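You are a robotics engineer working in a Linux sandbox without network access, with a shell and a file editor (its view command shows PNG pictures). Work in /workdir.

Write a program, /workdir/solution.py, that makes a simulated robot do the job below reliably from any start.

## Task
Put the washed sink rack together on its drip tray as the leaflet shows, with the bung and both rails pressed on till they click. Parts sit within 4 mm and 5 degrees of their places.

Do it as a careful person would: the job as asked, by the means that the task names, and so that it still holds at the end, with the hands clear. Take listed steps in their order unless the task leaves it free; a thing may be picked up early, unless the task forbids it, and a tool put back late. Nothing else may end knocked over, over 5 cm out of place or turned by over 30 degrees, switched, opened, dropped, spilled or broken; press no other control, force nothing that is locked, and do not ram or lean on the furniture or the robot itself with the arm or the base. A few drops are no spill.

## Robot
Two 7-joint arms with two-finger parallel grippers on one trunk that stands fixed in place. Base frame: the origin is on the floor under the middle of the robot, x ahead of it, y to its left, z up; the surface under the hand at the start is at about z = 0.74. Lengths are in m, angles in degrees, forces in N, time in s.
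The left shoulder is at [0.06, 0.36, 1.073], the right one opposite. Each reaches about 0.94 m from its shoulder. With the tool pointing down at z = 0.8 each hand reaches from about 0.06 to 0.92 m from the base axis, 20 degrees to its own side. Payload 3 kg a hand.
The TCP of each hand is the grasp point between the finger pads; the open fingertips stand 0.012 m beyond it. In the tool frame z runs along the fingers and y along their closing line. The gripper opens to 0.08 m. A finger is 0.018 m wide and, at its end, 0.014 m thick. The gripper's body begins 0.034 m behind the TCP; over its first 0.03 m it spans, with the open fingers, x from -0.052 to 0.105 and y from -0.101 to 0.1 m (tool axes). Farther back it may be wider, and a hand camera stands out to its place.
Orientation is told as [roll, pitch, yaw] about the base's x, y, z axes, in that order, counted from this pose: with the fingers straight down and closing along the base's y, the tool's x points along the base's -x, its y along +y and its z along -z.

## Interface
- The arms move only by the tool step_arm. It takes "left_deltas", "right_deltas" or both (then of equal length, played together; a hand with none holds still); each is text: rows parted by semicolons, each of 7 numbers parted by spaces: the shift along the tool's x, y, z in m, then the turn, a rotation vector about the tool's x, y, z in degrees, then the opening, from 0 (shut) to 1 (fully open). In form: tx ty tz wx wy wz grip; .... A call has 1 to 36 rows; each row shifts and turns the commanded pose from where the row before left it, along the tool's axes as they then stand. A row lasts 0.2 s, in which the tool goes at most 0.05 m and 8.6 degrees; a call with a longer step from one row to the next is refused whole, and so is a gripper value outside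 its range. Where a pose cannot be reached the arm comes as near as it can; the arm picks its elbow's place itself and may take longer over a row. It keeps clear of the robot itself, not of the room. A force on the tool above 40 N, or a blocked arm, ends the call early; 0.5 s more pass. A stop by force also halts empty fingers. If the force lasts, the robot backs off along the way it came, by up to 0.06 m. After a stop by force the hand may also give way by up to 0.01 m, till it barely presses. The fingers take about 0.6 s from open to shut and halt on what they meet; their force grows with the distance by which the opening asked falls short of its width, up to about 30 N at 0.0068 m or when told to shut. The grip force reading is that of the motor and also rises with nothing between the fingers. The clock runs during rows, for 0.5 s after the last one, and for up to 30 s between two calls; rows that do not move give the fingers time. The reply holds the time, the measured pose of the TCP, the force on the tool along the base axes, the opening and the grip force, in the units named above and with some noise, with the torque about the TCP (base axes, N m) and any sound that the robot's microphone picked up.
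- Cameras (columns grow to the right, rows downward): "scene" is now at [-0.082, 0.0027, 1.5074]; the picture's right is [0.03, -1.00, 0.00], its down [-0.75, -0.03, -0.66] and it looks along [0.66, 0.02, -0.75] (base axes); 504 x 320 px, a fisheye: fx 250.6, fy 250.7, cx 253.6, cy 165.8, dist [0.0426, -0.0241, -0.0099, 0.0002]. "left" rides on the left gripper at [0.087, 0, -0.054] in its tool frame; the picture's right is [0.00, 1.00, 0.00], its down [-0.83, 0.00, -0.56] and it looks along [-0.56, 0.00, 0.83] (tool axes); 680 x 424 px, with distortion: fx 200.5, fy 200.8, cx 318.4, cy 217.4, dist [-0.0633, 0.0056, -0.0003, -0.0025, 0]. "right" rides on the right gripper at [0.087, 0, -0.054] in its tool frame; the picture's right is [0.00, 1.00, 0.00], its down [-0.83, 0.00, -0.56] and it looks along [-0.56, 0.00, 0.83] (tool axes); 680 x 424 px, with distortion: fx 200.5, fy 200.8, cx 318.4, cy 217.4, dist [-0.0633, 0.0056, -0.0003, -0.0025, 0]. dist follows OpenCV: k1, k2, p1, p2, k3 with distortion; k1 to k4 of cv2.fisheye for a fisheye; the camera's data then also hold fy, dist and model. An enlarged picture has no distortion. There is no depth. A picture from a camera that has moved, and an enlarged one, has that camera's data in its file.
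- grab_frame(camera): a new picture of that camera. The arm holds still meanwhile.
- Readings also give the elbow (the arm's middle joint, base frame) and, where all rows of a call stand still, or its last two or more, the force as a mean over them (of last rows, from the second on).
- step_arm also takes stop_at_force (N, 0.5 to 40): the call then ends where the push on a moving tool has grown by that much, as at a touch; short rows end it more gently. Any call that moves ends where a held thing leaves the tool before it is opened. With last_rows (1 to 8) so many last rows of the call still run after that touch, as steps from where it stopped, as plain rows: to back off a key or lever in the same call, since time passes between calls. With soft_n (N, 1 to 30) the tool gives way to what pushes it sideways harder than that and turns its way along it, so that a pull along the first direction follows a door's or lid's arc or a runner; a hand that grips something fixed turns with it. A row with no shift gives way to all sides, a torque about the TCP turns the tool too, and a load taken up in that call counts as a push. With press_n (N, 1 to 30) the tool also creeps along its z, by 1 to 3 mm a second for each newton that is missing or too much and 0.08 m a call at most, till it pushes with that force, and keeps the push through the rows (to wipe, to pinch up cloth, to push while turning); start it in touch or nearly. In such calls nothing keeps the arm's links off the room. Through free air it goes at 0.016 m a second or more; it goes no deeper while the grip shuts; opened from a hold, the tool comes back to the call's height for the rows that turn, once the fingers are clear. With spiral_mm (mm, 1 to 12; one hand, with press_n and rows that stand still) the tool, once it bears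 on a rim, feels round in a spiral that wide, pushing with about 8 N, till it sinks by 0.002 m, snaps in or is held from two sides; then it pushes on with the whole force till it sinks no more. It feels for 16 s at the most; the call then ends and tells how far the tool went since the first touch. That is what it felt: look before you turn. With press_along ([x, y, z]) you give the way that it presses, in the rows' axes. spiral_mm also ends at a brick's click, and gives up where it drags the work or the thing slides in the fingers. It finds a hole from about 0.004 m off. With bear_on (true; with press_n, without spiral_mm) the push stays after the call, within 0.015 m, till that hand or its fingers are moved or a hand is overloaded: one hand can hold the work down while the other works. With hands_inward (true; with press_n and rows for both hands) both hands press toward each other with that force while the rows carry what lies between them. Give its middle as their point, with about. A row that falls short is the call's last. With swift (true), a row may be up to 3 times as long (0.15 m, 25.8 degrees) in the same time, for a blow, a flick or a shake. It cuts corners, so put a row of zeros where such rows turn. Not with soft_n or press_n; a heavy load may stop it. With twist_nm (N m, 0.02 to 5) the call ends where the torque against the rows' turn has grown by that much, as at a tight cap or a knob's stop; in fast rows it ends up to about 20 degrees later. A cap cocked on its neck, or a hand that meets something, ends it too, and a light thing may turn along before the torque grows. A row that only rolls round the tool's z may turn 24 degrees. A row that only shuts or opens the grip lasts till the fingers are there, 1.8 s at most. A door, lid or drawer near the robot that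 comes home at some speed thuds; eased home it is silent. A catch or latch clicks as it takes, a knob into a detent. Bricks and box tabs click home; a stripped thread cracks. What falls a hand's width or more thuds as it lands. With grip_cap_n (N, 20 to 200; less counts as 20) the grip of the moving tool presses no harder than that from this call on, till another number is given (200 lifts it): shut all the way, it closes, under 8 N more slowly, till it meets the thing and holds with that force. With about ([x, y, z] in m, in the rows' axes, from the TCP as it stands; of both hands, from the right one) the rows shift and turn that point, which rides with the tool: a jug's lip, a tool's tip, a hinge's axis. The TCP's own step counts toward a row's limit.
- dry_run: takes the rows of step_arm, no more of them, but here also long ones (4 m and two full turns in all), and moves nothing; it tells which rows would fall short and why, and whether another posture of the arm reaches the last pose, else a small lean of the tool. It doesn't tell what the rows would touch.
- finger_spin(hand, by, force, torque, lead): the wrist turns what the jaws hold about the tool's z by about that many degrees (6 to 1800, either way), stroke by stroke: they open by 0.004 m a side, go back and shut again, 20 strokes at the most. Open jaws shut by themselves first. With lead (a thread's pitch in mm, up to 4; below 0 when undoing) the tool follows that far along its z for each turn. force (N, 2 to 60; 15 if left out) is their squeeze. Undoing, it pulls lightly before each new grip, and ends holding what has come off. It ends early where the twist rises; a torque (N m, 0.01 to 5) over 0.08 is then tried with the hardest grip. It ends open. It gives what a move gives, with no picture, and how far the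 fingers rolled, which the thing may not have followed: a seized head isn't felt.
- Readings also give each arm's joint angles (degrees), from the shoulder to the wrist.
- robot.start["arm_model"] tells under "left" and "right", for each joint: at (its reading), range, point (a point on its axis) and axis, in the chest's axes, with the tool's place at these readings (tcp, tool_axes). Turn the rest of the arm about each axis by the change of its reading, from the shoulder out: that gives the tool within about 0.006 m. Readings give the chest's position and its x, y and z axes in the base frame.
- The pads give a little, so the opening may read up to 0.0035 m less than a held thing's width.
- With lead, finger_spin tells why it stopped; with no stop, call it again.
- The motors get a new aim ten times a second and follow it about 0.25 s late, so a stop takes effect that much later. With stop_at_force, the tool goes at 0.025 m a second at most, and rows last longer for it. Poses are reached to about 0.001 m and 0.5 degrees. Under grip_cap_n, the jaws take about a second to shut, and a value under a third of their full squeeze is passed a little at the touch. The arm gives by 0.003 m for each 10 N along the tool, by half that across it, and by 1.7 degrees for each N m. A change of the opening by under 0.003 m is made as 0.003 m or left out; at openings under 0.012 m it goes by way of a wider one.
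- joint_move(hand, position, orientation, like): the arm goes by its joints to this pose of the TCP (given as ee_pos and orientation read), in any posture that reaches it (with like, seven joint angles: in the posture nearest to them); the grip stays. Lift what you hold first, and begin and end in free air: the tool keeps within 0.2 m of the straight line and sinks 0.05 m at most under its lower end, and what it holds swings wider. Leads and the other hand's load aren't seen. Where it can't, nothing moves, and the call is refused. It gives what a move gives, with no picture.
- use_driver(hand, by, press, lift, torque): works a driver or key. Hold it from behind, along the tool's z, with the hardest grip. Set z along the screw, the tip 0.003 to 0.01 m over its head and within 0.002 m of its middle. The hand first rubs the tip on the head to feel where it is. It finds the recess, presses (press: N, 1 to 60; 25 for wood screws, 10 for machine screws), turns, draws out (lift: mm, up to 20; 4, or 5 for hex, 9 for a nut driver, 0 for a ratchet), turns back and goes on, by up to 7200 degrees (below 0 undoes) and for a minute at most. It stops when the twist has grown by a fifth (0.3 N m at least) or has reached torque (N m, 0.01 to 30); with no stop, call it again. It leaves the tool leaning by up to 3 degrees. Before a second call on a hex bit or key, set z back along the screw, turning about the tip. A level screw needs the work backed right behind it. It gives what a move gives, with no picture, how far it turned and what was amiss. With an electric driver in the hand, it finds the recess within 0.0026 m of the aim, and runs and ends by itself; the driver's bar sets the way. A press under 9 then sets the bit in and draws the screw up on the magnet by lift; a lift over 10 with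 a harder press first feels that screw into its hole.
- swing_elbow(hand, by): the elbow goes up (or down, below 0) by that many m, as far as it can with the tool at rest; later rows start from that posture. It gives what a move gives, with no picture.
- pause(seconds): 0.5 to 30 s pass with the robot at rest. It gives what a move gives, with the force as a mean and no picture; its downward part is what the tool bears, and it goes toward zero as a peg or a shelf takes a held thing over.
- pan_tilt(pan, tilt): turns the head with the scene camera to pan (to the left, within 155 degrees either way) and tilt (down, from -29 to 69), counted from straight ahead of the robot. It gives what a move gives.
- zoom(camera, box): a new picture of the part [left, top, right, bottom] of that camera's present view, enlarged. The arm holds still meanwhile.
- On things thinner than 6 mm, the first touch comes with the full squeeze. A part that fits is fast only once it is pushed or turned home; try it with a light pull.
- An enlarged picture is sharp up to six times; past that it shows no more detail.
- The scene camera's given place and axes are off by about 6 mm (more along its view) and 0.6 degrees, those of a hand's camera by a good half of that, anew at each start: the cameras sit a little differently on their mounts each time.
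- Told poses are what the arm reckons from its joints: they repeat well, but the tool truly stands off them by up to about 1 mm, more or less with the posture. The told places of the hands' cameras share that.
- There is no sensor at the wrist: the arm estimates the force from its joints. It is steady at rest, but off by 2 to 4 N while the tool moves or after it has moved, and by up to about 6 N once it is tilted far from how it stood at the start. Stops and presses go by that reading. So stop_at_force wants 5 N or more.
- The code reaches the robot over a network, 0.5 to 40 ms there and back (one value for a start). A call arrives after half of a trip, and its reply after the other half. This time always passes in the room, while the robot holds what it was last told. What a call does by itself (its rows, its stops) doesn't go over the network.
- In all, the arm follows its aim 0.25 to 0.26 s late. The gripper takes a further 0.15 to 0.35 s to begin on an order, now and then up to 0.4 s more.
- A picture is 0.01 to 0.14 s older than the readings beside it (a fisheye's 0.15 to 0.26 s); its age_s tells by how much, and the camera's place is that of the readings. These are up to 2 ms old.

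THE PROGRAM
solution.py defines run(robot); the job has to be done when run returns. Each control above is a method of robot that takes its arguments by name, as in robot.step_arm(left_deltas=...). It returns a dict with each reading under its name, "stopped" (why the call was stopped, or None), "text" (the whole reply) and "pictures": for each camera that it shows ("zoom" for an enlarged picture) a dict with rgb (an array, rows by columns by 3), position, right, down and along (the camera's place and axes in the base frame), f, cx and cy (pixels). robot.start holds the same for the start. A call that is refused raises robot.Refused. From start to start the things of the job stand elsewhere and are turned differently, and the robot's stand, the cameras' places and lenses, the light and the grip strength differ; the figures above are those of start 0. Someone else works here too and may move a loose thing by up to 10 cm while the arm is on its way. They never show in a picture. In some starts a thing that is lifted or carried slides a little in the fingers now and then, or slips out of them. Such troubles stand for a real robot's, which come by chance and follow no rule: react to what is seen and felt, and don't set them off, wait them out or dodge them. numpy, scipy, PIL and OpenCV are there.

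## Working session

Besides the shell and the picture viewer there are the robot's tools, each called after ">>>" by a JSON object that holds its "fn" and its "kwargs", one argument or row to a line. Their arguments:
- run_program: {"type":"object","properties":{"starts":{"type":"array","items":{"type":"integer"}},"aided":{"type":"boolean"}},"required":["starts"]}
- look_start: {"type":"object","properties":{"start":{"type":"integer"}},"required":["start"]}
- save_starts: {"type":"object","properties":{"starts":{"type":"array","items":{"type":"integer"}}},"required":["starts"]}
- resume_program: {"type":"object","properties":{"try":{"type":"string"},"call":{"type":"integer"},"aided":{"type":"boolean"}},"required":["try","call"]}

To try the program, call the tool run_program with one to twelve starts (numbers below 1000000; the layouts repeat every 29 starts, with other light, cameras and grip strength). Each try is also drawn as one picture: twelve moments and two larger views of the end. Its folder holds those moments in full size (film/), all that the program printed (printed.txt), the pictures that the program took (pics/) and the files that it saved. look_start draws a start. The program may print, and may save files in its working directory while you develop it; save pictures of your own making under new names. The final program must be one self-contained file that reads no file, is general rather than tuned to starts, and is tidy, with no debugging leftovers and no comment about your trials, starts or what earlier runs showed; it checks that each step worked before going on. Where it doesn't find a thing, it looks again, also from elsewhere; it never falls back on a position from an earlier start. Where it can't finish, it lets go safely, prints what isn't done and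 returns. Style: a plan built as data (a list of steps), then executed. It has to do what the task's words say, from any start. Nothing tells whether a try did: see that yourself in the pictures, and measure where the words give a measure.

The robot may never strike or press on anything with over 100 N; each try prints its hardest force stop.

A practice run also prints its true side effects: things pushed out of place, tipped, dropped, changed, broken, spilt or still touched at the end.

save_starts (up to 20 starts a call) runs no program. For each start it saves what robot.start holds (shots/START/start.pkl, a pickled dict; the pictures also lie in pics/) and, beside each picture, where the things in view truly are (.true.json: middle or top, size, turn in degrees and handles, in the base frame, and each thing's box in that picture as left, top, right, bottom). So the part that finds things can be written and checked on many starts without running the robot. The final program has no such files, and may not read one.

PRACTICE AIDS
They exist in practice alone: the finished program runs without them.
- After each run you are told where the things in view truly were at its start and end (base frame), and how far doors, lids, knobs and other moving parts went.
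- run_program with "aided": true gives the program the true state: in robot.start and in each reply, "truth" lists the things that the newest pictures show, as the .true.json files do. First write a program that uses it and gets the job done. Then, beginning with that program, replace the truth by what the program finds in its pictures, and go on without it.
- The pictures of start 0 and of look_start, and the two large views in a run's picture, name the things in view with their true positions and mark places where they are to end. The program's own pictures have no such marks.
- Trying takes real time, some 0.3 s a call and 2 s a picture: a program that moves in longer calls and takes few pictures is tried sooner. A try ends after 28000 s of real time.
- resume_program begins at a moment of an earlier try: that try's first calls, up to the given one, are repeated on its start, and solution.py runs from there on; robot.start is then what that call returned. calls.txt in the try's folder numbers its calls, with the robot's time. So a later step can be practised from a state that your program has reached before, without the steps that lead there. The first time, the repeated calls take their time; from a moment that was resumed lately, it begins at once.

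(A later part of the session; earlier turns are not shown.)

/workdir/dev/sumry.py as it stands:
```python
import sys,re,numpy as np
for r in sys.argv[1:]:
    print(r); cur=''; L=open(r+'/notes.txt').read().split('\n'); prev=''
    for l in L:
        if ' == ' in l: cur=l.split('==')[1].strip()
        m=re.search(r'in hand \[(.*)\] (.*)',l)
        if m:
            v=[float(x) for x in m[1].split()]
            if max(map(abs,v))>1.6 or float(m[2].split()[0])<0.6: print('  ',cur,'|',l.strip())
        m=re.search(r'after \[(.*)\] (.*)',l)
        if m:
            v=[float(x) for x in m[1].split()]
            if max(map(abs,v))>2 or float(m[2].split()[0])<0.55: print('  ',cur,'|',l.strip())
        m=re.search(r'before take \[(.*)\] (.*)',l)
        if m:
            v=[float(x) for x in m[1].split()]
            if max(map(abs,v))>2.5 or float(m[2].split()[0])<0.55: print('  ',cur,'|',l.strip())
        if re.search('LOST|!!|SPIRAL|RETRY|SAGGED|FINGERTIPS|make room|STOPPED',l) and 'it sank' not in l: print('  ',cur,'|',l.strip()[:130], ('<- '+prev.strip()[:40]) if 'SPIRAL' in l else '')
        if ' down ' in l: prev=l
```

>>> {"fn": "run_program", "kwargs": {
  "starts": [5,10,11,12,13,14]
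}}

```text
start 5: the program ran to its end; ended at 1235 s after 607 calls; force stops 0; side effects: none; picture: runs/024_start5/film.png
truly, at the start (base frame, m): rack end middle [0.8, -0.13, 0.77], turned -100.0 degrees; rack end middle [0.783, -0.192, 0.77], turned 87.0 degrees; rack rod middle [0.709, 0.51, 0.759], turned 160.0 degrees; rack rod middle [0.739, 0.499, 0.759], turned 160.0 degrees; rack rod middle [0.769, 0.488, 0.759], turned 160.0 degrees; rack rod middle [0.799, 0.477, 0.759], turned 160.0 degrees; rack rod middle [0.829, 0.466, 0.759], turned 160.0 degrees; rack rod middle [0.859, 0.455, 0.759], turned 160.0 degrees; rack rod middle [0.889, 0.444, 0.759], turned 160.0 degrees; plate hoop middle [0.828, -0.284, 0.778], turned -110.0 degrees; plate hoop middle [0.815, -0.321, 0.778], turned -110.0 degrees; chopstick holder middle [0.647, -0.266, 0.785], turned -91.0 degrees; cross divider middle [0.648, -0.361, 0.792], turned -73.0 degrees; drain bung middle [0.613, -0.189, 0.752], turned -98.0 degrees; clamp rail middle [0.541, 0.132, 0.747], turned 2.0 degrees; clamp rail middle [0.6, -0.041, 0.747], turned 2.0 degrees
truly, at the end (base frame, m): rack end middle [0.772, 0.02, 0.774], turned -90.0 degrees; rack end middle [0.772, 0.25, 0.774], turned 90.0 degrees; rack rod middle [0.849, 0.135, 0.788], turned 0.0 degrees; rack rod middle [0.824, 0.135, 0.788], turned 0.0 degrees; rack rod middle [0.798, 0.135, 0.788], turned 180.0 degrees; rack rod middle [0.772, 0.135, 0.788], turned -180.0 degrees; rack rod middle [0.746, 0.135, 0.788], turned 0.0 degrees; rack rod middle [0.72, 0.135, 0.788], turned 0.0 degrees; rack rod middle [0.694, 0.135, 0.788], turned 0.0 degrees; plate hoop middle [0.772, 0.02, 0.828], turned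 -90.0 degrees; plate hoop middle [0.771, 0.251, 0.828], turned 90.0 degrees; chopstick holder middle [0.817, -0.037, 0.789], turned -90.0 degrees; cross divider middle [0.817, -0.037, 0.8], turned -90.0 degrees; drain bung middle [0.712, -0.037, 0.76], turned 33.0 degrees; clamp rail middle [0.772, 0.02, 0.801], turned -90.0 degrees; clamp rail middle [0.772, 0.25, 0.801], turned 90.0 degrees
220 rod 3: the rod 3 does not go in
236 rod 3: the hand met something on its way to the rod
342 rod 5: the rod 5 does not go in
498 left hoop: the hoop does not lie in the fingers as it should
607 real 1239 placed 16

start 10: the program ran to its end; ended at 808 s after 403 calls; force stops 1, the hardest at 40 N; side effects: none; picture: runs/024_start10/film.png
truly, at the start (base frame, m): rack end middle [0.823, -0.115, 0.77], turned -83.0 degrees; rack end middle [0.796, -0.186, 0.77], turned 96.0 degrees; rack rod middle [0.646, 0.486, 0.759], turned 162.0 degrees; rack rod middle [0.676, 0.477, 0.759], turned 162.0 degrees; rack rod middle [0.707, 0.467, 0.759], turned 162.0 degrees; rack rod middle [0.737, 0.457, 0.759], turned 162.0 degrees; rack rod middle [0.768, 0.448, 0.759], turned 162.0 degrees; rack rod middle [0.798, 0.438, 0.759], turned 162.0 degrees; rack rod middle [0.829, 0.428, 0.759], turned 162.0 degrees; plate hoop middle [0.919, -0.274, 0.778], turned -80.0 degrees; plate hoop middle [0.926, -0.313, 0.778], turned -80.0 degrees; chopstick holder middle [0.622, -0.239, 0.785], turned -73.0 degrees; cross divider middle [0.731, -0.344, 0.792], turned -111.0 degrees; drain bung middle [0.603, -0.152, 0.752], turned -111.0 degrees; clamp rail middle [0.563, 0.145, 0.747], turned -2.0 degrees; clamp rail middle [0.615, -0.016, 0.747], turned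 5.0 degrees
truly, at the end (base frame, m): rack end middle [0.776, 0.02, 0.774], turned -89.0 degrees; rack end middle [0.773, 0.25, 0.774], turned 91.0 degrees; rack rod middle [0.852, 0.137, 0.788], turned 1.0 degrees; rack rod middle [0.827, 0.136, 0.788], turned 1.0 degrees; rack rod middle [0.801, 0.135, 0.788], turned 1.0 degrees; rack rod middle [0.775, 0.135, 0.788], turned 1.0 degrees; rack rod middle [0.749, 0.135, 0.788], turned 1.0 degrees; rack rod middle [0.723, 0.134, 0.788], turned 1.0 degrees; rack rod middle [0.697, 0.134, 0.788], turned 1.0 degrees; plate hoop middle [0.773, 0.251, 0.828], turned -89.0 degrees; plate hoop middle [0.777, 0.02, 0.828], turned -89.0 degrees; chopstick holder middle [0.822, -0.036, 0.789], turned -89.0 degrees; cross divider middle [0.822, -0.037, 0.8], turned -89.0 degrees; drain bung middle [0.717, -0.037, 0.76], turned -131.0 degrees; clamp rail middle [0.773, 0.25, 0.801], turned 90.0 degrees; clamp rail middle [0.776, 0.02, 0.801], turned -89.0 degrees
403 real 859 placed 16

start 11: the program ran to its end; ended at 839 s after 411 calls; force stops 0; side effects: none; picture: runs/024_start11/film.png
truly, at the start (base frame, m): rack end middle [0.844, -0.145, 0.77], turned -90.0 degrees; rack end middle [0.758, -0.198, 0.77], turned 93.0 degrees; rack rod middle [0.688, 0.475, 0.759], turned 177.0 degrees; rack rod middle [0.72, 0.473, 0.759], turned 177.0 degrees; rack rod middle [0.752, 0.471, 0.759], turned 177.0 degrees; rack rod middle [0.784, 0.469, 0.759], turned 177.0 degrees; rack rod middle [0.816, 0.467, 0.759], turned 177.0 degrees; rack rod middle [0.848, 0.466, 0.759], turned 177.0 degrees; rack rod middle [0.88, 0.464, 0.759], turned 177.0 degrees; plate hoop middle [0.839, -0.293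, 0.778], turned -81.0 degrees; plate hoop middle [0.845, -0.333, 0.778], turned -81.0 degrees; chopstick holder middle [0.668, -0.262, 0.785], turned -87.0 degrees; cross divider middle [0.71, -0.333, 0.792], turned -86.0 degrees; drain bung middle [0.55, -0.147, 0.752], turned -97.0 degrees; clamp rail middle [0.582, 0.253, 0.747], turned -16.0 degrees; clamp rail middle [0.595, -0.005, 0.747], turned -5.0 degrees
truly, at the end (base frame, m): rack end middle [0.774, 0.25, 0.774], turned 90.0 degrees; rack end middle [0.774, 0.02, 0.774], turned -90.0 degrees; rack rod middle [0.852, 0.134, 0.788], turned 0.0 degrees; rack rod middle [0.827, 0.134, 0.788], turned 0.0 degrees; rack rod middle [0.801, 0.134, 0.788], turned 0.0 degrees; rack rod middle [0.775, 0.135, 0.788], turned 0.0 degrees; rack rod middle [0.749, 0.134, 0.788], turned 0.0 degrees; rack rod middle [0.723, 0.135, 0.788], turned 0.0 degrees; rack rod middle [0.697, 0.135, 0.788], turned 0.0 degrees; plate hoop middle [0.775, 0.251, 0.828], turned -90.0 degrees; plate hoop middle [0.774, 0.02, 0.828], turned -90.0 degrees; chopstick holder middle [0.82, -0.036, 0.789], turned -90.0 degrees; cross divider middle [0.821, -0.036, 0.8], turned -90.0 degrees; drain bung middle [0.715, -0.037, 0.76], turned -77.0 degrees; clamp rail middle [0.774, 0.02, 0.801], turned -90.0 degrees; clamp rail middle [0.774, 0.25, 0.801], turned 90.0 degrees
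411 real 887 placed 16

start 12: the program ran to its end; ended at 851 s after 416 calls; force stops 0; side effects: none; picture: runs/024_start12/film.png
truly, at the start (base frame, m): rack end middle [0.776, -0.137, 0.77], turned -92.0 degrees; rack end middle [0.778, -0.182, 0.77], turned 89.0 degrees; rack rod middle [0.567, 0.453, 0.759], turned -177.0 degrees; rack rod middle [0.599, 0.455, 0.759], turned -177.0 degrees; rack rod middle [0.631, 0.456, 0.759], turned -177.0 degrees; rack rod middle [0.663, 0.458, 0.759], turned -177.0 degrees; rack rod middle [0.694, 0.459, 0.759], turned -177.0 degrees; rack rod middle [0.726, 0.461, 0.759], turned -177.0 degrees; rack rod middle [0.758, 0.462, 0.759], turned -177.0 degrees; plate hoop middle [0.917, -0.266, 0.778], turned -104.0 degrees; plate hoop middle [0.907, -0.305, 0.778], turned -104.0 degrees; chopstick holder middle [0.756, -0.246, 0.785], turned -83.0 degrees; cross divider middle [0.605, -0.291, 0.792], turned -49.0 degrees; drain bung middle [0.633, -0.159, 0.752], turned -64.0 degrees; clamp rail middle [0.549, 0.179, 0.747], turned 1.0 degrees; clamp rail middle [0.633, 0.098, 0.747], turned 0.0 degrees
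truly, at the end (base frame, m): rack end middle [0.776, 0.02, 0.774], turned -90.0 degrees; rack end middle [0.778, 0.25, 0.774], turned 90.0 degrees; rack rod middle [0.855, 0.134, 0.788], turned 0.0 degrees; rack rod middle [0.829, 0.134, 0.788], turned 0.0 degrees; rack rod middle [0.803, 0.135, 0.788], turned 0.0 degrees; rack rod middle [0.777, 0.135, 0.788], turned 0.0 degrees; rack rod middle [0.751, 0.135, 0.788], turned 0.0 degrees; rack rod middle [0.725, 0.135, 0.788], turned 0.0 degrees; rack rod middle [0.699, 0.135, 0.788], turned 0.0 degrees; plate hoop middle [0.776, 0.021, 0.828], turned -90.0 degrees; plate hoop middle [0.777, 0.25, 0.828], turned -91.0 degrees; chopstick holder middle [0.821, -0.037, 0.789], turned -90.0 degrees; cross divider middle [0.821, -0.036, 0.8], turned 90.0 degrees; drain bung middle [0.716, -0.036, 0.76], turned 6.0 degrees; clamp rail middle [0.778, 0.25, 0.801], turned 90.0 degrees; clamp rail middle [0.776, 0.02, 0.801], turned 90.0 degrees
416 real 887 placed 16

start 13: the program ran to its end; ended at 811 s after 397 calls; force stops 0; side effects: none; picture: runs/024_start13/film.png
truly, at the start (base frame, m): rack end middle [0.741, -0.122, 0.77], turned -87.0 degrees; rack end middle [0.787, -0.18, 0.77], turned 97.0 degrees; rack rod middle [0.716, 0.456, 0.759], turned 172.0 degrees; rack rod middle [0.748, 0.452, 0.759], turned 172.0 degrees; rack rod middle [0.779, 0.447, 0.759], turned 172.0 degrees; rack rod middle [0.811, 0.443, 0.759], turned 172.0 degrees; rack rod middle [0.843, 0.439, 0.759], turned 172.0 degrees; rack rod middle [0.875, 0.435, 0.759], turned 172.0 degrees; rack rod middle [0.906, 0.431, 0.759], turned 172.0 degrees; plate hoop middle [0.83, -0.282, 0.778], turned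 -70.0 degrees; plate hoop middle [0.844, -0.319, 0.778], turned -70.0 degrees; chopstick holder middle [0.718, -0.252, 0.785], turned -98.0 degrees; cross divider middle [0.597, -0.261, 0.792], turned -78.0 degrees; drain bung middle [0.585, -0.152, 0.752], turned -71.0 degrees; clamp rail middle [0.568, 0.225, 0.747], turned -10.0 degrees; clamp rail middle [0.569, 0.003, 0.747], turned 10.0 degrees
truly, at the end (base frame, m): rack end middle [0.775, 0.248, 0.774], turned 90.0 degrees; rack end middle [0.775, 0.018, 0.774], turned -90.0 degrees; rack rod middle [0.852, 0.133, 0.788], turned 0.0 degrees; rack rod middle [0.827, 0.133, 0.788], turned 0.0 degrees; rack rod middle [0.801, 0.133, 0.788], turned 0.0 degrees; rack rod middle [0.775, 0.133, 0.788], turned 0.0 degrees; rack rod middle [0.749, 0.133, 0.788], turned 0.0 degrees; rack rod middle [0.722, 0.133, 0.788], turned 0.0 degrees; rack rod middle [0.697, 0.133, 0.788], turned 0.0 degrees; plate hoop middle [0.775, 0.248, 0.828], turned -90.0 degrees; plate hoop middle [0.775, 0.018, 0.828], turned -90.0 degrees; chopstick holder middle [0.82, -0.038, 0.789], turned -90.0 degrees; cross divider middle [0.82, -0.038, 0.8], turned -89.0 degrees; drain bung middle [0.715, -0.038, 0.76], turned -30.0 degrees; clamp rail middle [0.775, 0.248, 0.801], turned 90.0 degrees; clamp rail middle [0.775, 0.018, 0.801], turned 90.0 degrees
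78 left end: the left arm was stopped: stopped in row 36 (left hand): the held thing left the tool; the commanded pose is now the measured one
397 real 872 placed 16

start 14: the program ran to its end; ended at 883 s after 435 calls; force stops 0; side effects: none; picture: runs/024_start14/film.png
truly, at the start (base frame, m): rack end middle [0.796, -0.123, 0.77], turned -91.0 degrees; rack end middle [0.802, -0.198, 0.77], turned 92.0 degrees; rack rod middle [0.683, 0.431, 0.759], turned 180.0 degrees; rack rod middle [0.715, 0.431, 0.759], turned 180.0 degrees; rack rod middle [0.747, 0.43, 0.759], turned 180.0 degrees; rack rod middle [0.779, 0.43, 0.759], turned 180.0 degrees; rack rod middle [0.811, 0.43, 0.759], turned 180.0 degrees; rack rod middle [0.843, 0.43, 0.759], turned 180.0 degrees; rack rod middle [0.875, 0.43, 0.759], turned 180.0 degrees; plate hoop middle [0.93, -0.283, 0.778], turned -118.0 degrees; plate hoop middle [0.911, -0.318, 0.778], turned -118.0 degrees; chopstick holder middle [0.79, -0.302, 0.785], turned -114.0 degrees; cross divider middle [0.653, -0.316, 0.792], turned -77.0 degrees; drain bung middle [0.604, -0.116, 0.752], turned -88.0 degrees; clamp rail middle [0.58, 0.257, 0.747], turned 7.0 degrees; clamp rail middle [0.588, 0.015, 0.747], turned -8.0 degrees
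truly, at the end (base frame, m): rack end middle [0.777, 0.018, 0.774], turned -90.0 degrees; rack end middle [0.775, 0.248, 0.774], turned 90.0 degrees; rack rod middle [0.854, 0.133, 0.788], turned 1.0 degrees; rack rod middle [0.828, 0.133, 0.788], turned 0.0 degrees; rack rod middle [0.802, 0.133, 0.788], turned 1.0 degrees; rack rod middle [0.776, 0.132, 0.788], turned 1.0 degrees; rack rod middle [0.75, 0.132, 0.788], turned 0.0 degrees; rack rod middle [0.724, 0.132, 0.788], turned 0.0 degrees; rack rod middle [0.697, 0.132, 0.788], turned 0.0 degrees; plate hoop middle [0.777, 0.018, 0.828], turned -90.0 degrees; plate hoop middle [0.776, 0.248, 0.828], turned -90.0 degrees; chopstick holder middle [0.822, -0.039, 0.789], turned -90.0 degrees; cross divider middle [0.822, -0.039, 0.8], turned -90.0 degrees; drain bung middle [0.717, -0.039, 0.76], turned -118.0 degrees; clamp rail middle [0.775, 0.248, 0.801], turned 90.0 degrees; clamp rail middle [0.777, 0.018, 0.801], turned 90.0 degrees
435 real 921 placed 16
```

```bash
cd /workdir && python3 dev/sumry.py runs/024_start1[0-4] ; sed -n '/== rod 2/,/== rod 4/p' runs/024_start5/notes.txt | grep -v sees
```

```text
runs/024_start10
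   rod 2 | 132 before take [ 0.3  0.4 -0.1 -0.   0.   0.4] 0.51 167
   divider | 403 !! real 859 placed 16 
runs/024_start11
   rod 6 | 216 before take [0.5 0.1 0.  0.  0.  0.4] 0.5 163
   rod 7 | 237 before take [ 0.7 -0.3  0.1  0.   0.   0. ] 0.51 171
   divider | 411 !! real 887 placed 16 
runs/024_start12
   right end | 43 make room holder 5.77 2.74 0.02 
   rod 3 | 172 in hand [ 1.8 -0.3  0.2  0.1 -0.  -0. ] 0.76 95
   rod 7 | 247 before take [ 2.6  0.3  0.   0.   0.  -0.1] 0.64 163
   divider | 403 in hand [-0.3  0.2 -0.2  0.   0.  -0.1] 0.56 145
   divider | 416 !! real 887 placed 16 
runs/024_start13
   left end | 78 STOPPED stopped in row 36 (left hand): the held thing left the tool; the commanded pose is now the measured one 
   left end | 78 !! left end: the left arm was stopped: stopped in row 36 (left hand): the held thing left the tool; the commanded pose is now t 
   left end | 80 LOST end [777.8 220.5 740. ] 
   divider | 397 !! real 872 placed 16 
runs/024_start14
   left end | 64 make room holder 8.44 2.29 0.02 
   right rail | 293 LOST rail [588.4  14.7 740. ] 
   divider | 435 !! real 921 placed 16 
137 == rod 2
137 take rod left 2.2 [-30.   0.   6.] [-109.5   -0.     0.     0. ] [-89.5   0.3 -40.    0. ]
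142   slide [-0. -0.  0.]
142 before take [-0.   0.4  0.  -0.   0.  -0.2] 0.68 163
145 gripped 9.0 [ 0.3 -0.  -0.8  0.1  0.1 -0.1] [-1.   0.4 -1.4]
148   slide [ 0. -1.  0.]
148 in hand [-0.3 -0.8  0.4  0.4 -0.3 -0.6] 0.73 77
148 rack [-0.2  0.  -0.1] 0.01 [771.5  99.1] 0.82 172
148 base [-0. -0. -0.] -0.0 0.88 137
151 down [-0.  -0.1 -0.4] [-1.3  2.   3. ]
155 rack [-1.6  0.3 -0.6] 0.12 [769.9  99.3] 0.88 140
155 after [ 0.7 -0.2  0.6 -0.1 -0.   0.1] 0.69 118
155 == rod 3
155 take rod left 2.1 [-30.   0.   4.] [-109.2   -0.     0.     0. ] [-89.4   0.4 -40.    0. ]
160   slide [ 0.1  0.2 -0. ]
160 before take [-0.5  0.1 -0.  -0.   0.  -0.2] 0.72 156
163 gripped 8.8 [0.6 0.3 1.2 0.2 0.  0. ] [-2.8  0.4 -1.3]
167   slide [ 0.5 -7.  -0.6]
167 in hand [ -3.    0.3 -22.2   0.2   6.6   0.3] 0.71 76
167 rack [-0.2  0.1 -0.2] 0.01 [769.7  99.4] 0.82 188
167 base [ 0.  -0.  -0.1] -0.0 0.88 142
170 down [-0.   0.2 28.3] [-1.6 -0.3 -0.4]
171 down [-0.4 -0.1 28.3] [-0.5 -0.9 -0.6]
171 SAGGED 17.35
171 RETRY
174   slide [-0.  -0.8  0. ]
174 in hand [ 7.7  0.2  1.8  1.4 -1.9  0.1] 0.64 75
174 rack [ 0.   0.1 -0.2] -0.05 [769.7  99.5] 0.76 189
174 base [ 0.  -0.1 -0.1] -0.01 0.78 151
179 down [-0.2 -0.9 11.7] [ 0.3  0.6 -0.4]
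180 down [ 0.2  0.3 11.7] [ 0.8 -0.2 -0.5]
181   slide [  0.  -13.    0.1]
181 in hand [-12.5  -0.2   1.    0.   -0.1   0.1] 0.72 75
181 SPIRAL
182 STOPPED stopped in row 2 (left hand): it sank and bears again, or is held from two sides; the commanded pose is now the measured one
183 down [ -4.  -15.    6.4] [-1.2  0.1 -1.3]
183 RETRY
186   slide [-0.   8.4  0. ]
186 in hand [ 8.3  0.3 -0.6  0.1 -0.   0. ] 0.53 70
186 rack [ 1.4 -0.1 -0.7] -0.01 [771.1  99.5] 0.82 222
186 base [ 0. -0. -0.] 0.02 0.81 153
191 down [ 0.6 -0.  11.9] [-0.5 -1.   0.7]
192 down [ 0.3 -0.1 11.9] [-1.  -1.1  0.3]
193   slide [-0.   4.6 -0. ]
193 in hand [ 6.3  0.  -0.5  0.  -0.4  0.1] 0.68 73
193 SPIRAL
194 STOPPED stopped in row 2 (left hand): it sank and bears again, or is held from two sides; the commanded pose is now the measured one
195 down [-4.7  5.4  6.3] [-0.1 -0.4 -0.1]
195 RETRY
198   slide [  0.2 -12.6  -0. ]
198 in hand [-11.1  -0.2   0.7  -0.    0.1  -0.1] 0.75 78
198 rack [ 0.3 -0.2 -0.6] 0.09 [771.5  99.3] 0.8 132
198 base [ 0. -0. -0.] 0.0 0.81 133
203 down [ 0.7 -0.1 11.9] [-0.3  0.2  1.3]
204 down [ 1.2 -0.4 11.9] [-0.7  0.2  1.1]
205   slide [-0.   0.6 -0. ]
205 in hand [ 2.5 -0.  -0.  -0.  -0.6  0. ] 0.59 70
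205 SPIRAL
206 STOPPED stopped in row 2 (left hand): it sank and bears again, or is held from two sides; the commanded pose is now the measured one
207 down [-4.9 -0.   6.4] [-0.9  1.1 -0.8]
207 RETRY
210   slide [-0.1  5.2 -0. ]
210 in hand [ 5.4  0.2 -0.3  0.  -0.1  0. ] 0.61 71
210 rack [ 0.3  0.  -0.9] -0.04 [771.7  99.3] 0.78 179
210 base [ 0.  -0.1 -0.1] 0.0 0.82 144
215 down [-0.   0.1 11.8] [-1.7  0.1 -0.2]
216 down [ 0.4  0.4 11.9] [-1.5 -0.1  0.1]
217   slide [  0.1 -13.8   0. ]
217 in hand [-13.3  -0.2   0.9   0.   -0.1   0.1] 0.71 74
217 SPIRAL
218 STOPPED stopped in row 2 (left hand): it sank and bears again, or is held from two sides; the commanded pose is now the measured one
219 down [ -3.3 -13.3   7.2] [ 1.4 -0.1 -0.6]
219 RETRY
220 !! rod 3: the rod 3 does not go in
224 down [ 0.1 -0.1 20. ] [-1.5 -0.6 -2.4]
225 down [-0.1 -0.5 13.1] [-2.7  0.  -1.5]
228 take rod left 2.2 [30. -0.  4.] [70.7 -0.   0.   0. ] [-89.4   0.4 -40.    0. ]
234   slide [ 0.4  1.1 -0. ]
234 before take [-6.3  5.   0.4  0.   0.   3.1] 0.7 182
236 !! rod 3: the hand met something on its way to the rod
237 take rod left 3.1 [-30.   -3.8   7.1] [-107.2   -8.3  -26.7    0. ] [-89.4   0.4 -36.    0. ]
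243   slide [-0. -0.  0.]
243 before take [ 0.6 -0.3 -0.   0.  -0.   0.4] 0.68 147
246 gripped 8.8 [-0.5  0.4  1.2  0.1 -0.1  0.4] [ 0.1 -0.  -1. ]
250   slide [-0.   0.2 -0. ]
250 in hand [ 0.9 -0.3  0.3  0.2 -0.  -0.1] 0.77 80
250 rack [1.1 0.1 0. ] -0.17 [772.7  99.5] 0.8 214
250 base [ 0.  -0.1 -0.1] -0.02 0.88 170
255 down [ 1.1 -0.4  1.8] [ 1.8 -0.3  3.8]
259 rack [-1.4  0.2 -0. ] 0.0 [771.3  99.7] 0.85 214
259 after [ 0.5  0.   0.4 -0.1 -0.   0.1] 0.71 117
259 == rod 4
```

```bash
cd /workdir && cat dev/mont.py; python3 dev/mont.py /tmp/m.jpg 2 runs/024_start5/o_160.jpg runs/024_start5/o_167.jpg runs/024_start5/o_174.jpg runs/024_start5/o_181.jpg runs/024_start5/o_186.jpg runs/024_start5/o_193.jpg; sed -n '/== rod 4/,$p' runs/024_start5/notes.txt | grep -v sees | grep -v -e ' rack ' -e ' base ' | cut -c1-150
```

```text
import sys,cv2,numpy as np
# usage: mont.py out cols [r180] files...
out=sys.argv[1]; cols=int(sys.argv[2]); fs=sys.argv[3:]
rot=False; sc=1
while fs[0] in('r180',) or fs[0].startswith('x='):
    if fs[0]=='r180': rot=True
    else: sc=float(fs[0][2:])
    fs=fs[1:]
ims=[cv2.imread(f) for f in fs]
if rot: ims=[cv2.rotate(i,cv2.ROTATE_180) for i in ims]
if sc!=1: ims=[cv2.resize(i,None,fx=sc,fy=sc,interpolation=cv2.INTER_AREA if sc<1 else cv2.INTER_CUBIC) for i in ims]
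H=max(i.shape[0] for i in ims);W=max(i.shape[1] for i in ims)
rows=(len(ims)+cols-1)//cols
M=np.zeros((rows*H,cols*W,3),np.uint8)
for k,i in enumerate(ims):
    y,x=k//cols*H,k%cols*W
    M[y:y+i.shape[0],x:x+i.shape[1]]=i
    cv2.putText(M,fs[k].split('/')[-1][:22],(x+3,y+14),0,.45,(0,255,255),1)
cv2.imwrite(out,M)
259 == rod 4
259 take rod left 2.3 [30. -0.  8.] [69.8 -0.   0.   0. ] [-89.6   0.2 -32.    0. ]
264   slide [-0.1 -0.2  0. ]
264 before take [ 0.2  1.1 -0.  -0.  -0.  -0. ] 0.57 171
267 gripped 8.8 [-0.1 -0.1  1.2 -0.2  0.3 -0.1] [-1.3  0.7 -1.8]
270   slide [ 0. -0.  0.]
270 in hand [ 0.4 -0.5  0.3  0.2 -0.2 -0.3] 0.72 78
275 down [0.7 0.2 0.3] [0.2 0.  2. ]
279 after [ 0.2  0.   0.1 -0.1 -0.   0.2] 0.66 113
279 == rod 5
279 take rod left 2.3 [30. -0.  6.] [70. -0.  0.  0.] [-89.2   0.5 -40.    0. ]
285   slide [ 0.1  0.2 -0. ]
285 before take [ 0.1  0.9 -0.1  0.  -0.   0.1] 0.74 171
288 gripped 9.0 [-1.2  0.5  0.4 -0.2 -0.3  0. ] [-0.6  0.  -1.8]
292   slide [-0.   0.2  0. ]
292 in hand [ -0.3   0.4 -19.   -0.8   5.7   0.3] 0.58 83
295 down [ 0.1 -0.  25.6] [-0.4 -0.4 -1.6]
296 down [ 0.2 -0.2 25.6] [-1.  -0.2 -1.2]
296 SAGGED 14.57
296 RETRY
299   slide [-0.   3.2  0. ]
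299 in hand [ 4.7  0.2 -0.3  0.1 -0.4  0.2] 0.59 76
304 down [ 0.2 -0.6 11.4] [-0.5 -0.2 -0.9]
305 down [ 0.1 -0.5 11.4] [0.4 0.6 0.3]
306   slide [  0.3 -12.6  -0. ]
306 in hand [-11.6  -0.2  -1.   -0.3   0.5  -0.1] 0.62 77
306 SPIRAL
307 STOPPED stopped in row 2 (left hand): it sank and bears again, or is held from two sides; the commanded pose is now the measured one
308 down [ -3.6 -14.    8.1] [-0.3 -0.8 -0.7]
308 RETRY
311   slide [ 0. -2.  0.]
311 in hand [ 7.7  0.1 -1.5  0.2 -1.1  0. ] 0.6 75
316 down [-0.2 -0.6 13.6] [-0.1  0.2 -0.8]
317 down [-0.1 -0.8 13.6] [-0.1 -0.2 -0.8]
317 SAGGED 2.59
317 RETRY
320   slide [-0.   0.2 -0. ]
320 in hand [ 4.2  0.4 -0.3  0.3 -0.4  0.5] 0.56 77
325 down [ 0.2 -0.5 11.3] [-1.4 -0.4 -1. ]
326 down [ 0.  -0.5 11.3] [-0.7  0.6 -0.2]
327   slide [  0.1 -13.8   0. ]
327 in hand [-13.   -0.2   1.2   0.1  -0.1   0.2] 0.63 77
327 SPIRAL
328 STOPPED stopped in row 2 (left hand): it sank and bears again, or is held from two sides; the commanded pose is now the measured one
329 down [ -3.3 -14.    5.9] [-0.7  0.3  0.3]
329 RETRY
332   slide [ 0.   3.6 -0.1]
332 in hand [ 7.6  0.1  0.8  0.4 -1.7  0.2] 0.47 70
337 down [ 0.7  0.5 10. ] [-1.4 -1.3 -0.8]
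338 down [ 0.8  0.4 10. ] [-1.1 -0.7 -0.4]
339   slide [ 0. -0. -0.]
339 in hand [ 0.9  0.  -0.1  0.  -0.1  0. ] 0.68 71
339 SPIRAL
340 STOPPED stopped in row 2 (left hand): it sank and bears again, or is held from two sides; the commanded pose is now the measured one
341 down [-2.2 -1.   4.6] [ 0.   0.4 -0.2]
341 RETRY
342 !! rod 5: the rod 5 does not go in
347 down [ 0.5  0.  11.5] [-0.3  0.2 -1.2]
348 down [ 0.8  0.1 11.4] [ 0.7  0.8 -2.1]
351 take rod left 2.6 [30. -0.  6.] [70.5 -0.   0.   0. ] [-89.3   0.5 -40.    0. ]
356   slide [ 0.1  0.2 -0. ]
356 before take [ -3.2 -11.6   0.1   0.   -0.    1.8] 0.75 178
359 gripped 9.0 [-0.1 -0.5  0.3  0.1 -0.1 -0.2] [-1.1  0.2 -1.3]
362   slide [ 0.1 -2.4  0. ]
362 in hand [ 1.2 -0.7  0.2  0.3  0.1 -0.5] 0.74 80
366 down [ 0.9 -0.3  5.6] [ 1.8 -1.4 -0.3]
367 down [ 1.9  0.2 -0.2] [ 2.4 -0.9  3.3]
371 after [ 0.1  0.   0.1 -0.  -0.   0.1] 0.74 109
371 == rod 6
371 take rod left 2.6 [30.  -1.1  7.9] [70.8 -2.6 -7.6  0. ] [-89.4   0.4 -32.    0. ]
376   slide [ 0.1  0.2 -0. ]
376 before take [-0.1  0.9  0.  -0.   0.  -0. ] 0.69 172
379 gripped 8.6 [ 0.2 -0.2 -0.6  0.  -0.1  0. ] [-0.4  0.2 -0.5]
382   slide [ 0. -0.  0.]
382 in hand [ 0.9 -0.5  0.3  0.3 -0.2 -0.5] 0.68 77
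387 down [0.6 0.3 0.3] [-2.5  1.4  4.1]
391 after [-0.4 -0.3 -0.2 -0.1 -0.   0.1] 0.68 130
391 == rod 7
391 take rod left 2.7 [30.  -1.7  5.8] [ 70.7  -5.3 -15.1   0. ] [-89.4   0.4 -40.    0. ]
396   slide [ 0.3  0.9 -0. ]
396 before take [ 0.2  1.   0.1 -0.   0.  -0.3] 0.64 185
399 gripped 8.8 [-0.3 -0.4  1.  -0.1 -0.   0.2] [-0.1  0.2 -0.7]
402   slide [ 0.1 -2.8  0. ]
402 in hand [ 0.5 -0.9  0.3  0.3  0.  -0.6] 0.69 80
407 down [ 0.5  0.7 -0.5] [1.4 0.4 3.4]
411 after [-0.2 -0.3 -0.2 -0.  -0.   0. ] 0.78 116
411 == left rail
411 take rail left 0.6 [ 0. -0. 18.] [-87.8  -0.    0.    0. ] [ 0.5 -0.  -0.   0. ]
416 before take [-0.   0.1  0.3 -0.  -0.  -0. ] 0.89 228
419 gripped 23.1 [-0.4  0.4  0.3 -0.1 -0.4  0.1] [-0.9  0.9 -2.2]
422 in hand [-0.1 -1.1 -1.2  3.5  0.3 -0.5] 0.84 145
427 down [ 0.5 -0.2  2.4] [-0.4  0.7  0.6]
428    heard: snap
428 pressed [ 0.9 -1.5  1. ] 1
432 after [-0.7 -1.7  0.4  0.   0.   0.3] 0.87 220
432 == right rail
432 take rail left 0.9 [-10.  -0.  18.] [-87.8  -0.    0.    0. ] [-179.6    0.    -0.     0. ]
438 before take [-0.   0.1  0.3 -0.  -0.  -0. ] 0.91 228
441 gripped 23.1 [-0.  -0.1  0.3 -0.1  0.2  0.2] [-1.3  0.2 -1.4]
444 in hand [ 0.  -1.  -0.7  3.6  0.4 -0.4] 0.84 141
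449 down [0.7 0.3 2.3] [-2.1  1.6 -0.8]
450    heard: snap
450 pressed [1.4 0.2 0.2] 1
454 after [-0.6  0.7  0.6 -0.  -0.1  0.1] 0.89 217
454 == left hoop
454 take hoop right 0.9 [-0.6  0.  61. ] [-20.2  -2.8  -7.5   0. ] [ 0.4  0.  -8.   0. ]
462 before take [ 0.  -0.1 -0.   0.   0.   0. ] 0.83 124
465 gripped 5.5 [ 0.1  0.6 -0.5  0.2 -0.1  0.2] [ 0.9  0.9 -1.2]
467 block 0.9 0.97 0.9
469 in hand [ 0.1 -0.1 -0.4  0.  -0.   0.1] 0.86 111
474 down [-0.3  0.7  0.2] [-2.  -0.4  2.1]
478 after [-0.   0.3 -0.  -0.1 -0.   0.1] 0.87 94
478 take hoop left 0.3 [-0.  0. 61.] [-0.1 -0.  -0.   0. ] [-0.5 -0.  -0.   0. ]
485 before take [ 0.1  1.1 -0.  -0.   0.   0.5] 0.8 122
488 gripped 5.5 [ 0.6 -0.4  0.8 -0.1 -0.1  0. ] [-0.1  0.9 -1.1]
491 in hand [-2.3 -0.3  3.9  0.6  0.8 -0.2] 0.49 83
496 down [ 1.2 -0.1  9.6] [-0.9  0.   0.5]
497 down [ 1.2 -0.1  9.4] [-2.4  0.9  2. ]
498 in hand [-0.2 -0.2 -0.   0.1  0.  -0.1] 0.35 64
498 !! left hoop: the hoop does not lie in the fingers as it should
503 down [ 0.6 -0.1 -1.6] [-0.4  0.8 -2. ]
506 take hoop left 0.3 [ 0.  0. 61.] [-179.6   -0.    -0.     0. ] [ 0.6 -0.  -0.   0. ]
508 LOST divider [ 647.  -361.1  740. ]
514   offer divider [ 647.5 -360.7  740.    -0.    -0.    17.1] 0.77 0.96 383
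514   offer divider [ 647.5 -360.7  740.     0.    -0.    17.1] 0.77 0.96 383
514   offer divider [ 647.5 -360.7  740.     0.    -0.    17.5] 0.76 0.96 384
514   offer divider [ 645.5 -356.6  740.     0.     0.     3.9] 0.38 0.74 360
514 take hoop left 0.3 [ 0.  0. 61.] [-179.6   -0.    -0.     0. ] [ 0.6 -0.  -0.   0. ]
520 before take [ 0.1 -2.5 -0.   0.   0.   0.5] 0.66 127
524 gripped 5.3 [-0.7  0.4 -0.1 -0.2  0.1 -0. ] [-0.8 -0.1 -1. ]
527 in hand [-4.3 -0.2  4.2  1.5  2.6 -0.2] 0.44 85
532 down [1.4 0.3 7.7] [ 0.5  0.4 -2.4]
533 down [ 0.9 -0.1  7.7] [ 0.5  0.4 -1.1]
534 in hand [-2.6 -0.2 -2.4 -0.1  0.5 -0.1] 0.48 58
534 SPIRAL
535 STOPPED stopped in row 2 (left hand): it sank and bears again, or is held from two sides; the commanded pose is now the measured one
536 down [ 1.6 -0.9 -1.9] [ 0.   1.1 -1.9]
540 after [-0.1  0.3 -0.1  0.1  0.  -0.2] 0.74 88
540 == right hoop
540 take hoop right 0.9 [-0.6  0.  61. ] [-20.2  -2.8  -7.5   0. ] [ 1.1  0.2 -8.   0. ]
547 before take [-0.  -0.1  0.  -0.   0.   0. ] 0.76 124
550 gripped 5.5 [-0.2  0.5 -0.6 -0.2 -0.2  0.2] [ 0.1  0.7 -0.8]
552 block 0.9 0.97 0.92
554 in hand [ 0.6 -0.1 -0.3  0.1  0.2  0. ] 0.88 113
559 down [ 0.1 -0.3 -0.1] [0.2 0.4 3.7]
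563 after [-0.  -0.2  0.  -0.  -0.  -0. ] 0.91 95
563 == holder
563 take holder right 1.3 [-33.5   0.   80. ] [89. -0. -0.  0.] [90. -0. -0.  0.]
568 before take [-0.2  0.1  0.2  0.   0.   0.1] 0.7 225
572 gripped 2.6 [ 0.9  0.3 -0.5  0.   0.1 -0.2] [ 1.1  1.  -0.7]
575 in hand [ 0.1 -0.2 -0.8  0.1 -0.5 -0.1] 0.86 163
580 down [0.7 1.  0.1] [0.6 1.7 3.1]
584 after [ 0.4 -0.   0.   0.2  0.   0.1] 0.84 167
584 == divider
584 take divider right 1.7 [-10.   0. 100.] [17.1  2.4 -7.6  0. ] [-0. -0. -8.  0.]
589 before take [0.4 0.2 0.1 0.  0.  0.5] 0.73 212
593 gripped 3.3 [-0.6 -0.2 -0.1 -0.   0.  -0.1] [0.6 0.7 1.2]
596 in hand [ 0.2 -0.1 -0.6  0.   0.3 -0.2] 0.68 144
601 down [ 0.4 -0.3  0.4] [-0.6  0.7  3.6]
605 after [ 0.2 -0.   0.4  0.1  0.   0. ] 0.73 79
607 !! real 1239 placed 16
```

View /tmp/m.jpg

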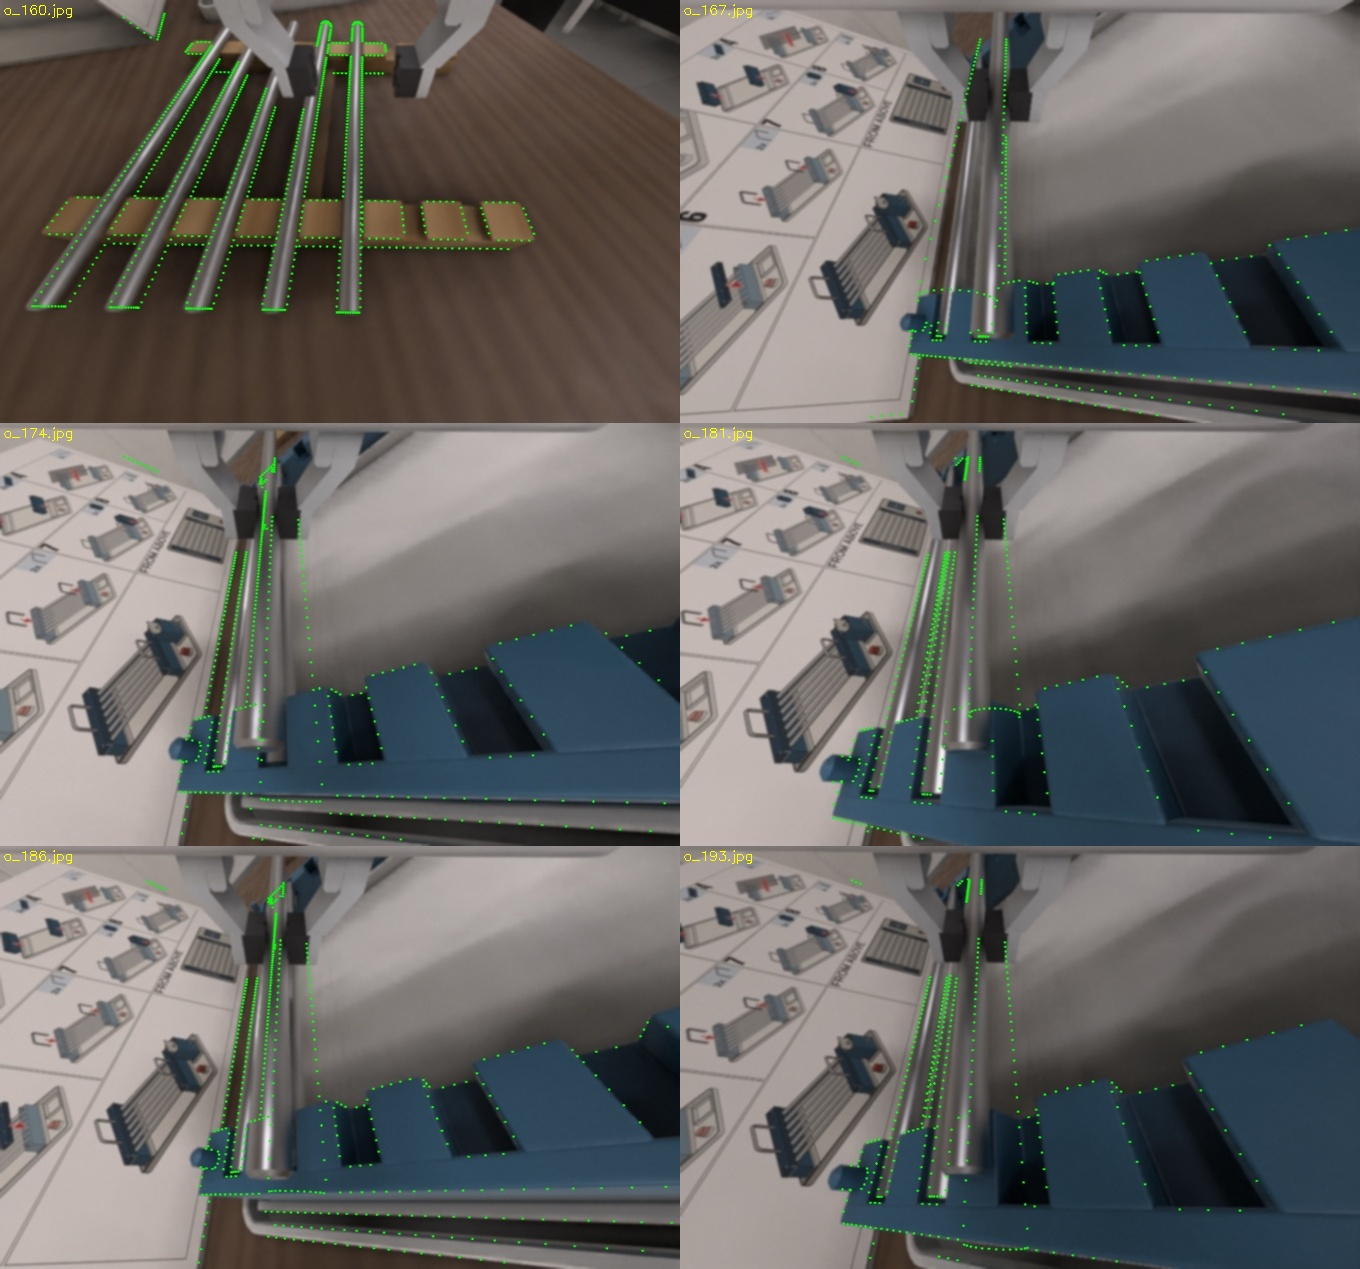

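```bash
cd /workdir && grep -H calibrated runs/02[024]_start*/notes.txt | cut -c6-; grep -e "in hand" runs/022_start5/notes.txt; python3 dev/mont.py /tmp/m.jpg 2 runs/024_start5/o_422.jpg runs/024_start5/o_491.jpg runs/024_start5/o_498.jpg runs/024_start5/o_382.jpg
```

```text
020_start0/notes.txt:13 calibrated right [774.8  99.6 740. ] 0.04 [-0.3 -3.   0.6 -0.2  0.1  0.1] 1.0
020_start0/notes.txt:22 calibrated left [775.3 100.3 740. ] 0.01 [ 6.2  3.6 -1.8  0.  -0.3 -0. ] 1.0
020_start1/notes.txt:13 calibrated right [774.7  99.3 740. ] 0.01 [-0.6  2.2 -8.9 -0.   0.1 -0.2] 1.0
020_start1/notes.txt:22 calibrated left [774.9  99.2 740. ] -0.09 [ 0.1  3.4 -4.9 -0.4  0.2  0.3] 1.0
020_start2/notes.txt:13 calibrated right [776.2  98.9 740. ] -0.09 [-0.3 -3.6  0.2 -0.1  0.1 -0.2] 1.0
020_start2/notes.txt:22 calibrated left [775. 100. 740.] -0.08 [ 0.2  1.8 -5.1 -0.1 -0.  -0. ] 1.01
020_start3/notes.txt:13 calibrated right [775.2  99.1 740. ] -0.03 [-1.3 -0.8 -3.3 -0.5 -0.3 -0.3] 1.0
020_start3/notes.txt:22 calibrated left [774.9  99.5 740. ] -0.02 [-0.2  3.1 -3.   0.1  0.1 -0.1] 1.0
022_start3/notes.txt:13 calibrated right [775.3  99.1 740. ] -0.01 [-1.6 -0.9 -3.5 -0.5 -0.3 -0.3] 1.0
022_start3/notes.txt:22 calibrated left [774.8  99.4 740. ] -0.01 [ 0.   2.8 -3.   0.1  0.1 -0.1] 1.0
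022_start4/notes.txt:13 calibrated right [773.9  99.6 740. ] -0.02 [  0.1  -1.8 -10.8  -0.5  -0.1  -0.2] 1.01
022_start4/notes.txt:22 calibrated left [774.  100.3 740. ] -0.08 [ 1.1  0.9 -3.7 -0.3 -0.1  0.1] 1.01
022_start5/notes.txt:13 calibrated right [774.6 100.1 740. ] -0.01 [ 6.2 -6.2 -1.4 -0.4  0.1 -0. ] 1.01
022_start5/notes.txt:22 calibrated left [774.6 100.  740. ] -0.04 [-2.1  3.1 -8.7 -0.3  0.1 -0.4] 1.0
022_start6/notes.txt:13 calibrated right [774.  100.7 740. ] 0.08 [-0.3 -3.6 -1.6 -0.6 -0.  -0.5] 1.0
022_start6/notes.txt:22 calibrated left [774.7  99.1 740. ] -0.14 [ 2.2 -1.1  2.9 -0.1  0.5  0. ] 1.0
022_start7/notes.txt:13 calibrated right [774.9 100.4 740. ] 0.02 [-1.6  1.3 -0.5  0.2  0.3  0.3] 1.0
022_start7/notes.txt:22 calibrated left [775.6  99.9 740. ] 0.0 [-1.4 -3.8 -0.3  0.3  0.2 -0.5] 1.0
022_start9/notes.txt:13 calibrated right [775.   99.1 740. ] 0.0 [ 0.  -2.3 -7.3 -0.  -0.2 -0.2] 1.0
022_start9/notes.txt:22 calibrated left [774.  99. 740.] -0.2 [ -5.   -1.7 -11.1  -0.3  -0.1   0.2] 1.01
024_start10/notes.txt:13 calibrated right [775.   99.2 740. ] -0.02 [ 1.4 -3.6  4.3  0.1  0.3 -0.4] 1.0
024_start10/notes.txt:22 calibrated left [776.3 100.1 740. ] 0.03 [-4.  -1.  -1.6 -0.2 -0.1  0.1] 1.0
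024_start11/notes.txt:13 calibrated right [774.2 100.2 740. ] 0.05 [-1.1  2.5 -6.4 -0.1  0.4  0.1] 1.0
024_start11/notes.txt:22 calibrated left [774.7  99.9 740. ] -0.1 [ 1.4  1.6 -3.9 -0.3 -0.3  0.3] 1.01
024_start12/notes.txt:13 calibrated right [775.6  99.3 740. ] -0.08 [ 4.3 -7.1 -9.1 -0.5 -0.  -0.2] 1.0
024_start12/notes.txt:22 calibrated left [774.2  99.7 740. ] -0.07 [-4.9 -1.6 -2.4 -0.4 -0.1  0.7] 1.01
024_start13/notes.txt:13 calibrated right [773.1 100.1 740. ] 0.07 [ 1.1 -0.1  0.9 -0.1  0.3  0.1] 1.0
024_start13/notes.txt:22 calibrated left [774.7  99.9 740. ] -0.05 [-1.1  1.5 -8.3 -0.1 -0.  -0.2] 1.0
024_start14/notes.txt:13 calibrated right [776.3  99.  740. ] -0.13 [ 1.3 -1.2 -0.9 -0.1  0.3  0.3] 1.0
024_start14/notes.txt:22 calibrated left [775.4  99.8 740. ] -0.03 [ 0.1  1.5  0.2  0.1 -0.1 -0.1] 1.0
024_start5/notes.txt:13 calibrated right [774.5 100.1 740. ] 0.01 [ 6.2 -6.2 -1.3 -0.4  0.1 -0. ] 1.01
024_start5/notes.txt:22 calibrated left [776.3 100.  740. ] 0.5 [-5.   3.8 -8.7 -0.1  0.7 -0.8] 1.0
54 in hand [-0.2 -0.  -0.8  0.  -0.1 -0. ] 0.85 53
74 in hand [ 0.1  0.1 -0.8  0.1 -0.2  0.1] 0.95 171
95 in hand [ 0.7 -0.1 -1.   0.1  0.  -0.1] 0.91 160
115 in hand [-0.  -0.   0.1 -0.1 -0.   0. ] 0.94 150
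133 in hand [ 0.7 -0.  -0.   0.  -0.   0.1] 0.81 77
154 in hand [ 3.6  0.  -1.2 -0.1  0.9  0.1] 0.88 81
161 in hand [ 0.3 -0.1  0.   0.  -0.1 -0.4] 0.72 70
179 in hand [ 0.9  0.1 -0.  -0.   0.   0.1] 0.71 79
199 in hand [ 4.1  0.2 -3.2 -0.8  1.1  0.1] 0.89 82
204 in hand [ 0.1 -0.4  0.1  0.1 -0.1 -0.4] 0.75 73
222 in hand [ 1.1 -0.  -0.   0.   0.   0. ] 0.75 78
243 in hand [ 1.1  0.1 -0.1 -0.   0.1  0.1] 0.83 78
263 in hand [ 0.3  0.1 -0.  -0.   0.   0. ] 0.85 78
284 in hand [ 0.3 -0.1 -0.8  0.1  0.2 -0.2] 0.87 141
306 in hand [ 0.3  0.  -0.9  0.   0.2  0.2] 0.89 140
329 in hand [-0.9  0.1  3.5 -6.4  0.2  0.1] 0.59 95
336 in hand [-0.4 -0.  -0.4 -0.6 -0.5  0.1] 0.58 89
341 in hand [-0.  -0.2 -0.4  0.2 -0.1 -0.1] 0.62 89
349 in hand [-0.  -0.1 -0.2  0.1  0.1 -0. ] 0.69 73
354 in hand [-0.2 -0.2 -0.6  0.8 -0.2 -0.1] 0.55 87
360 in hand [ 0.  -0.1 -0.2  0.4  0.1 -0. ] 0.57 72
```

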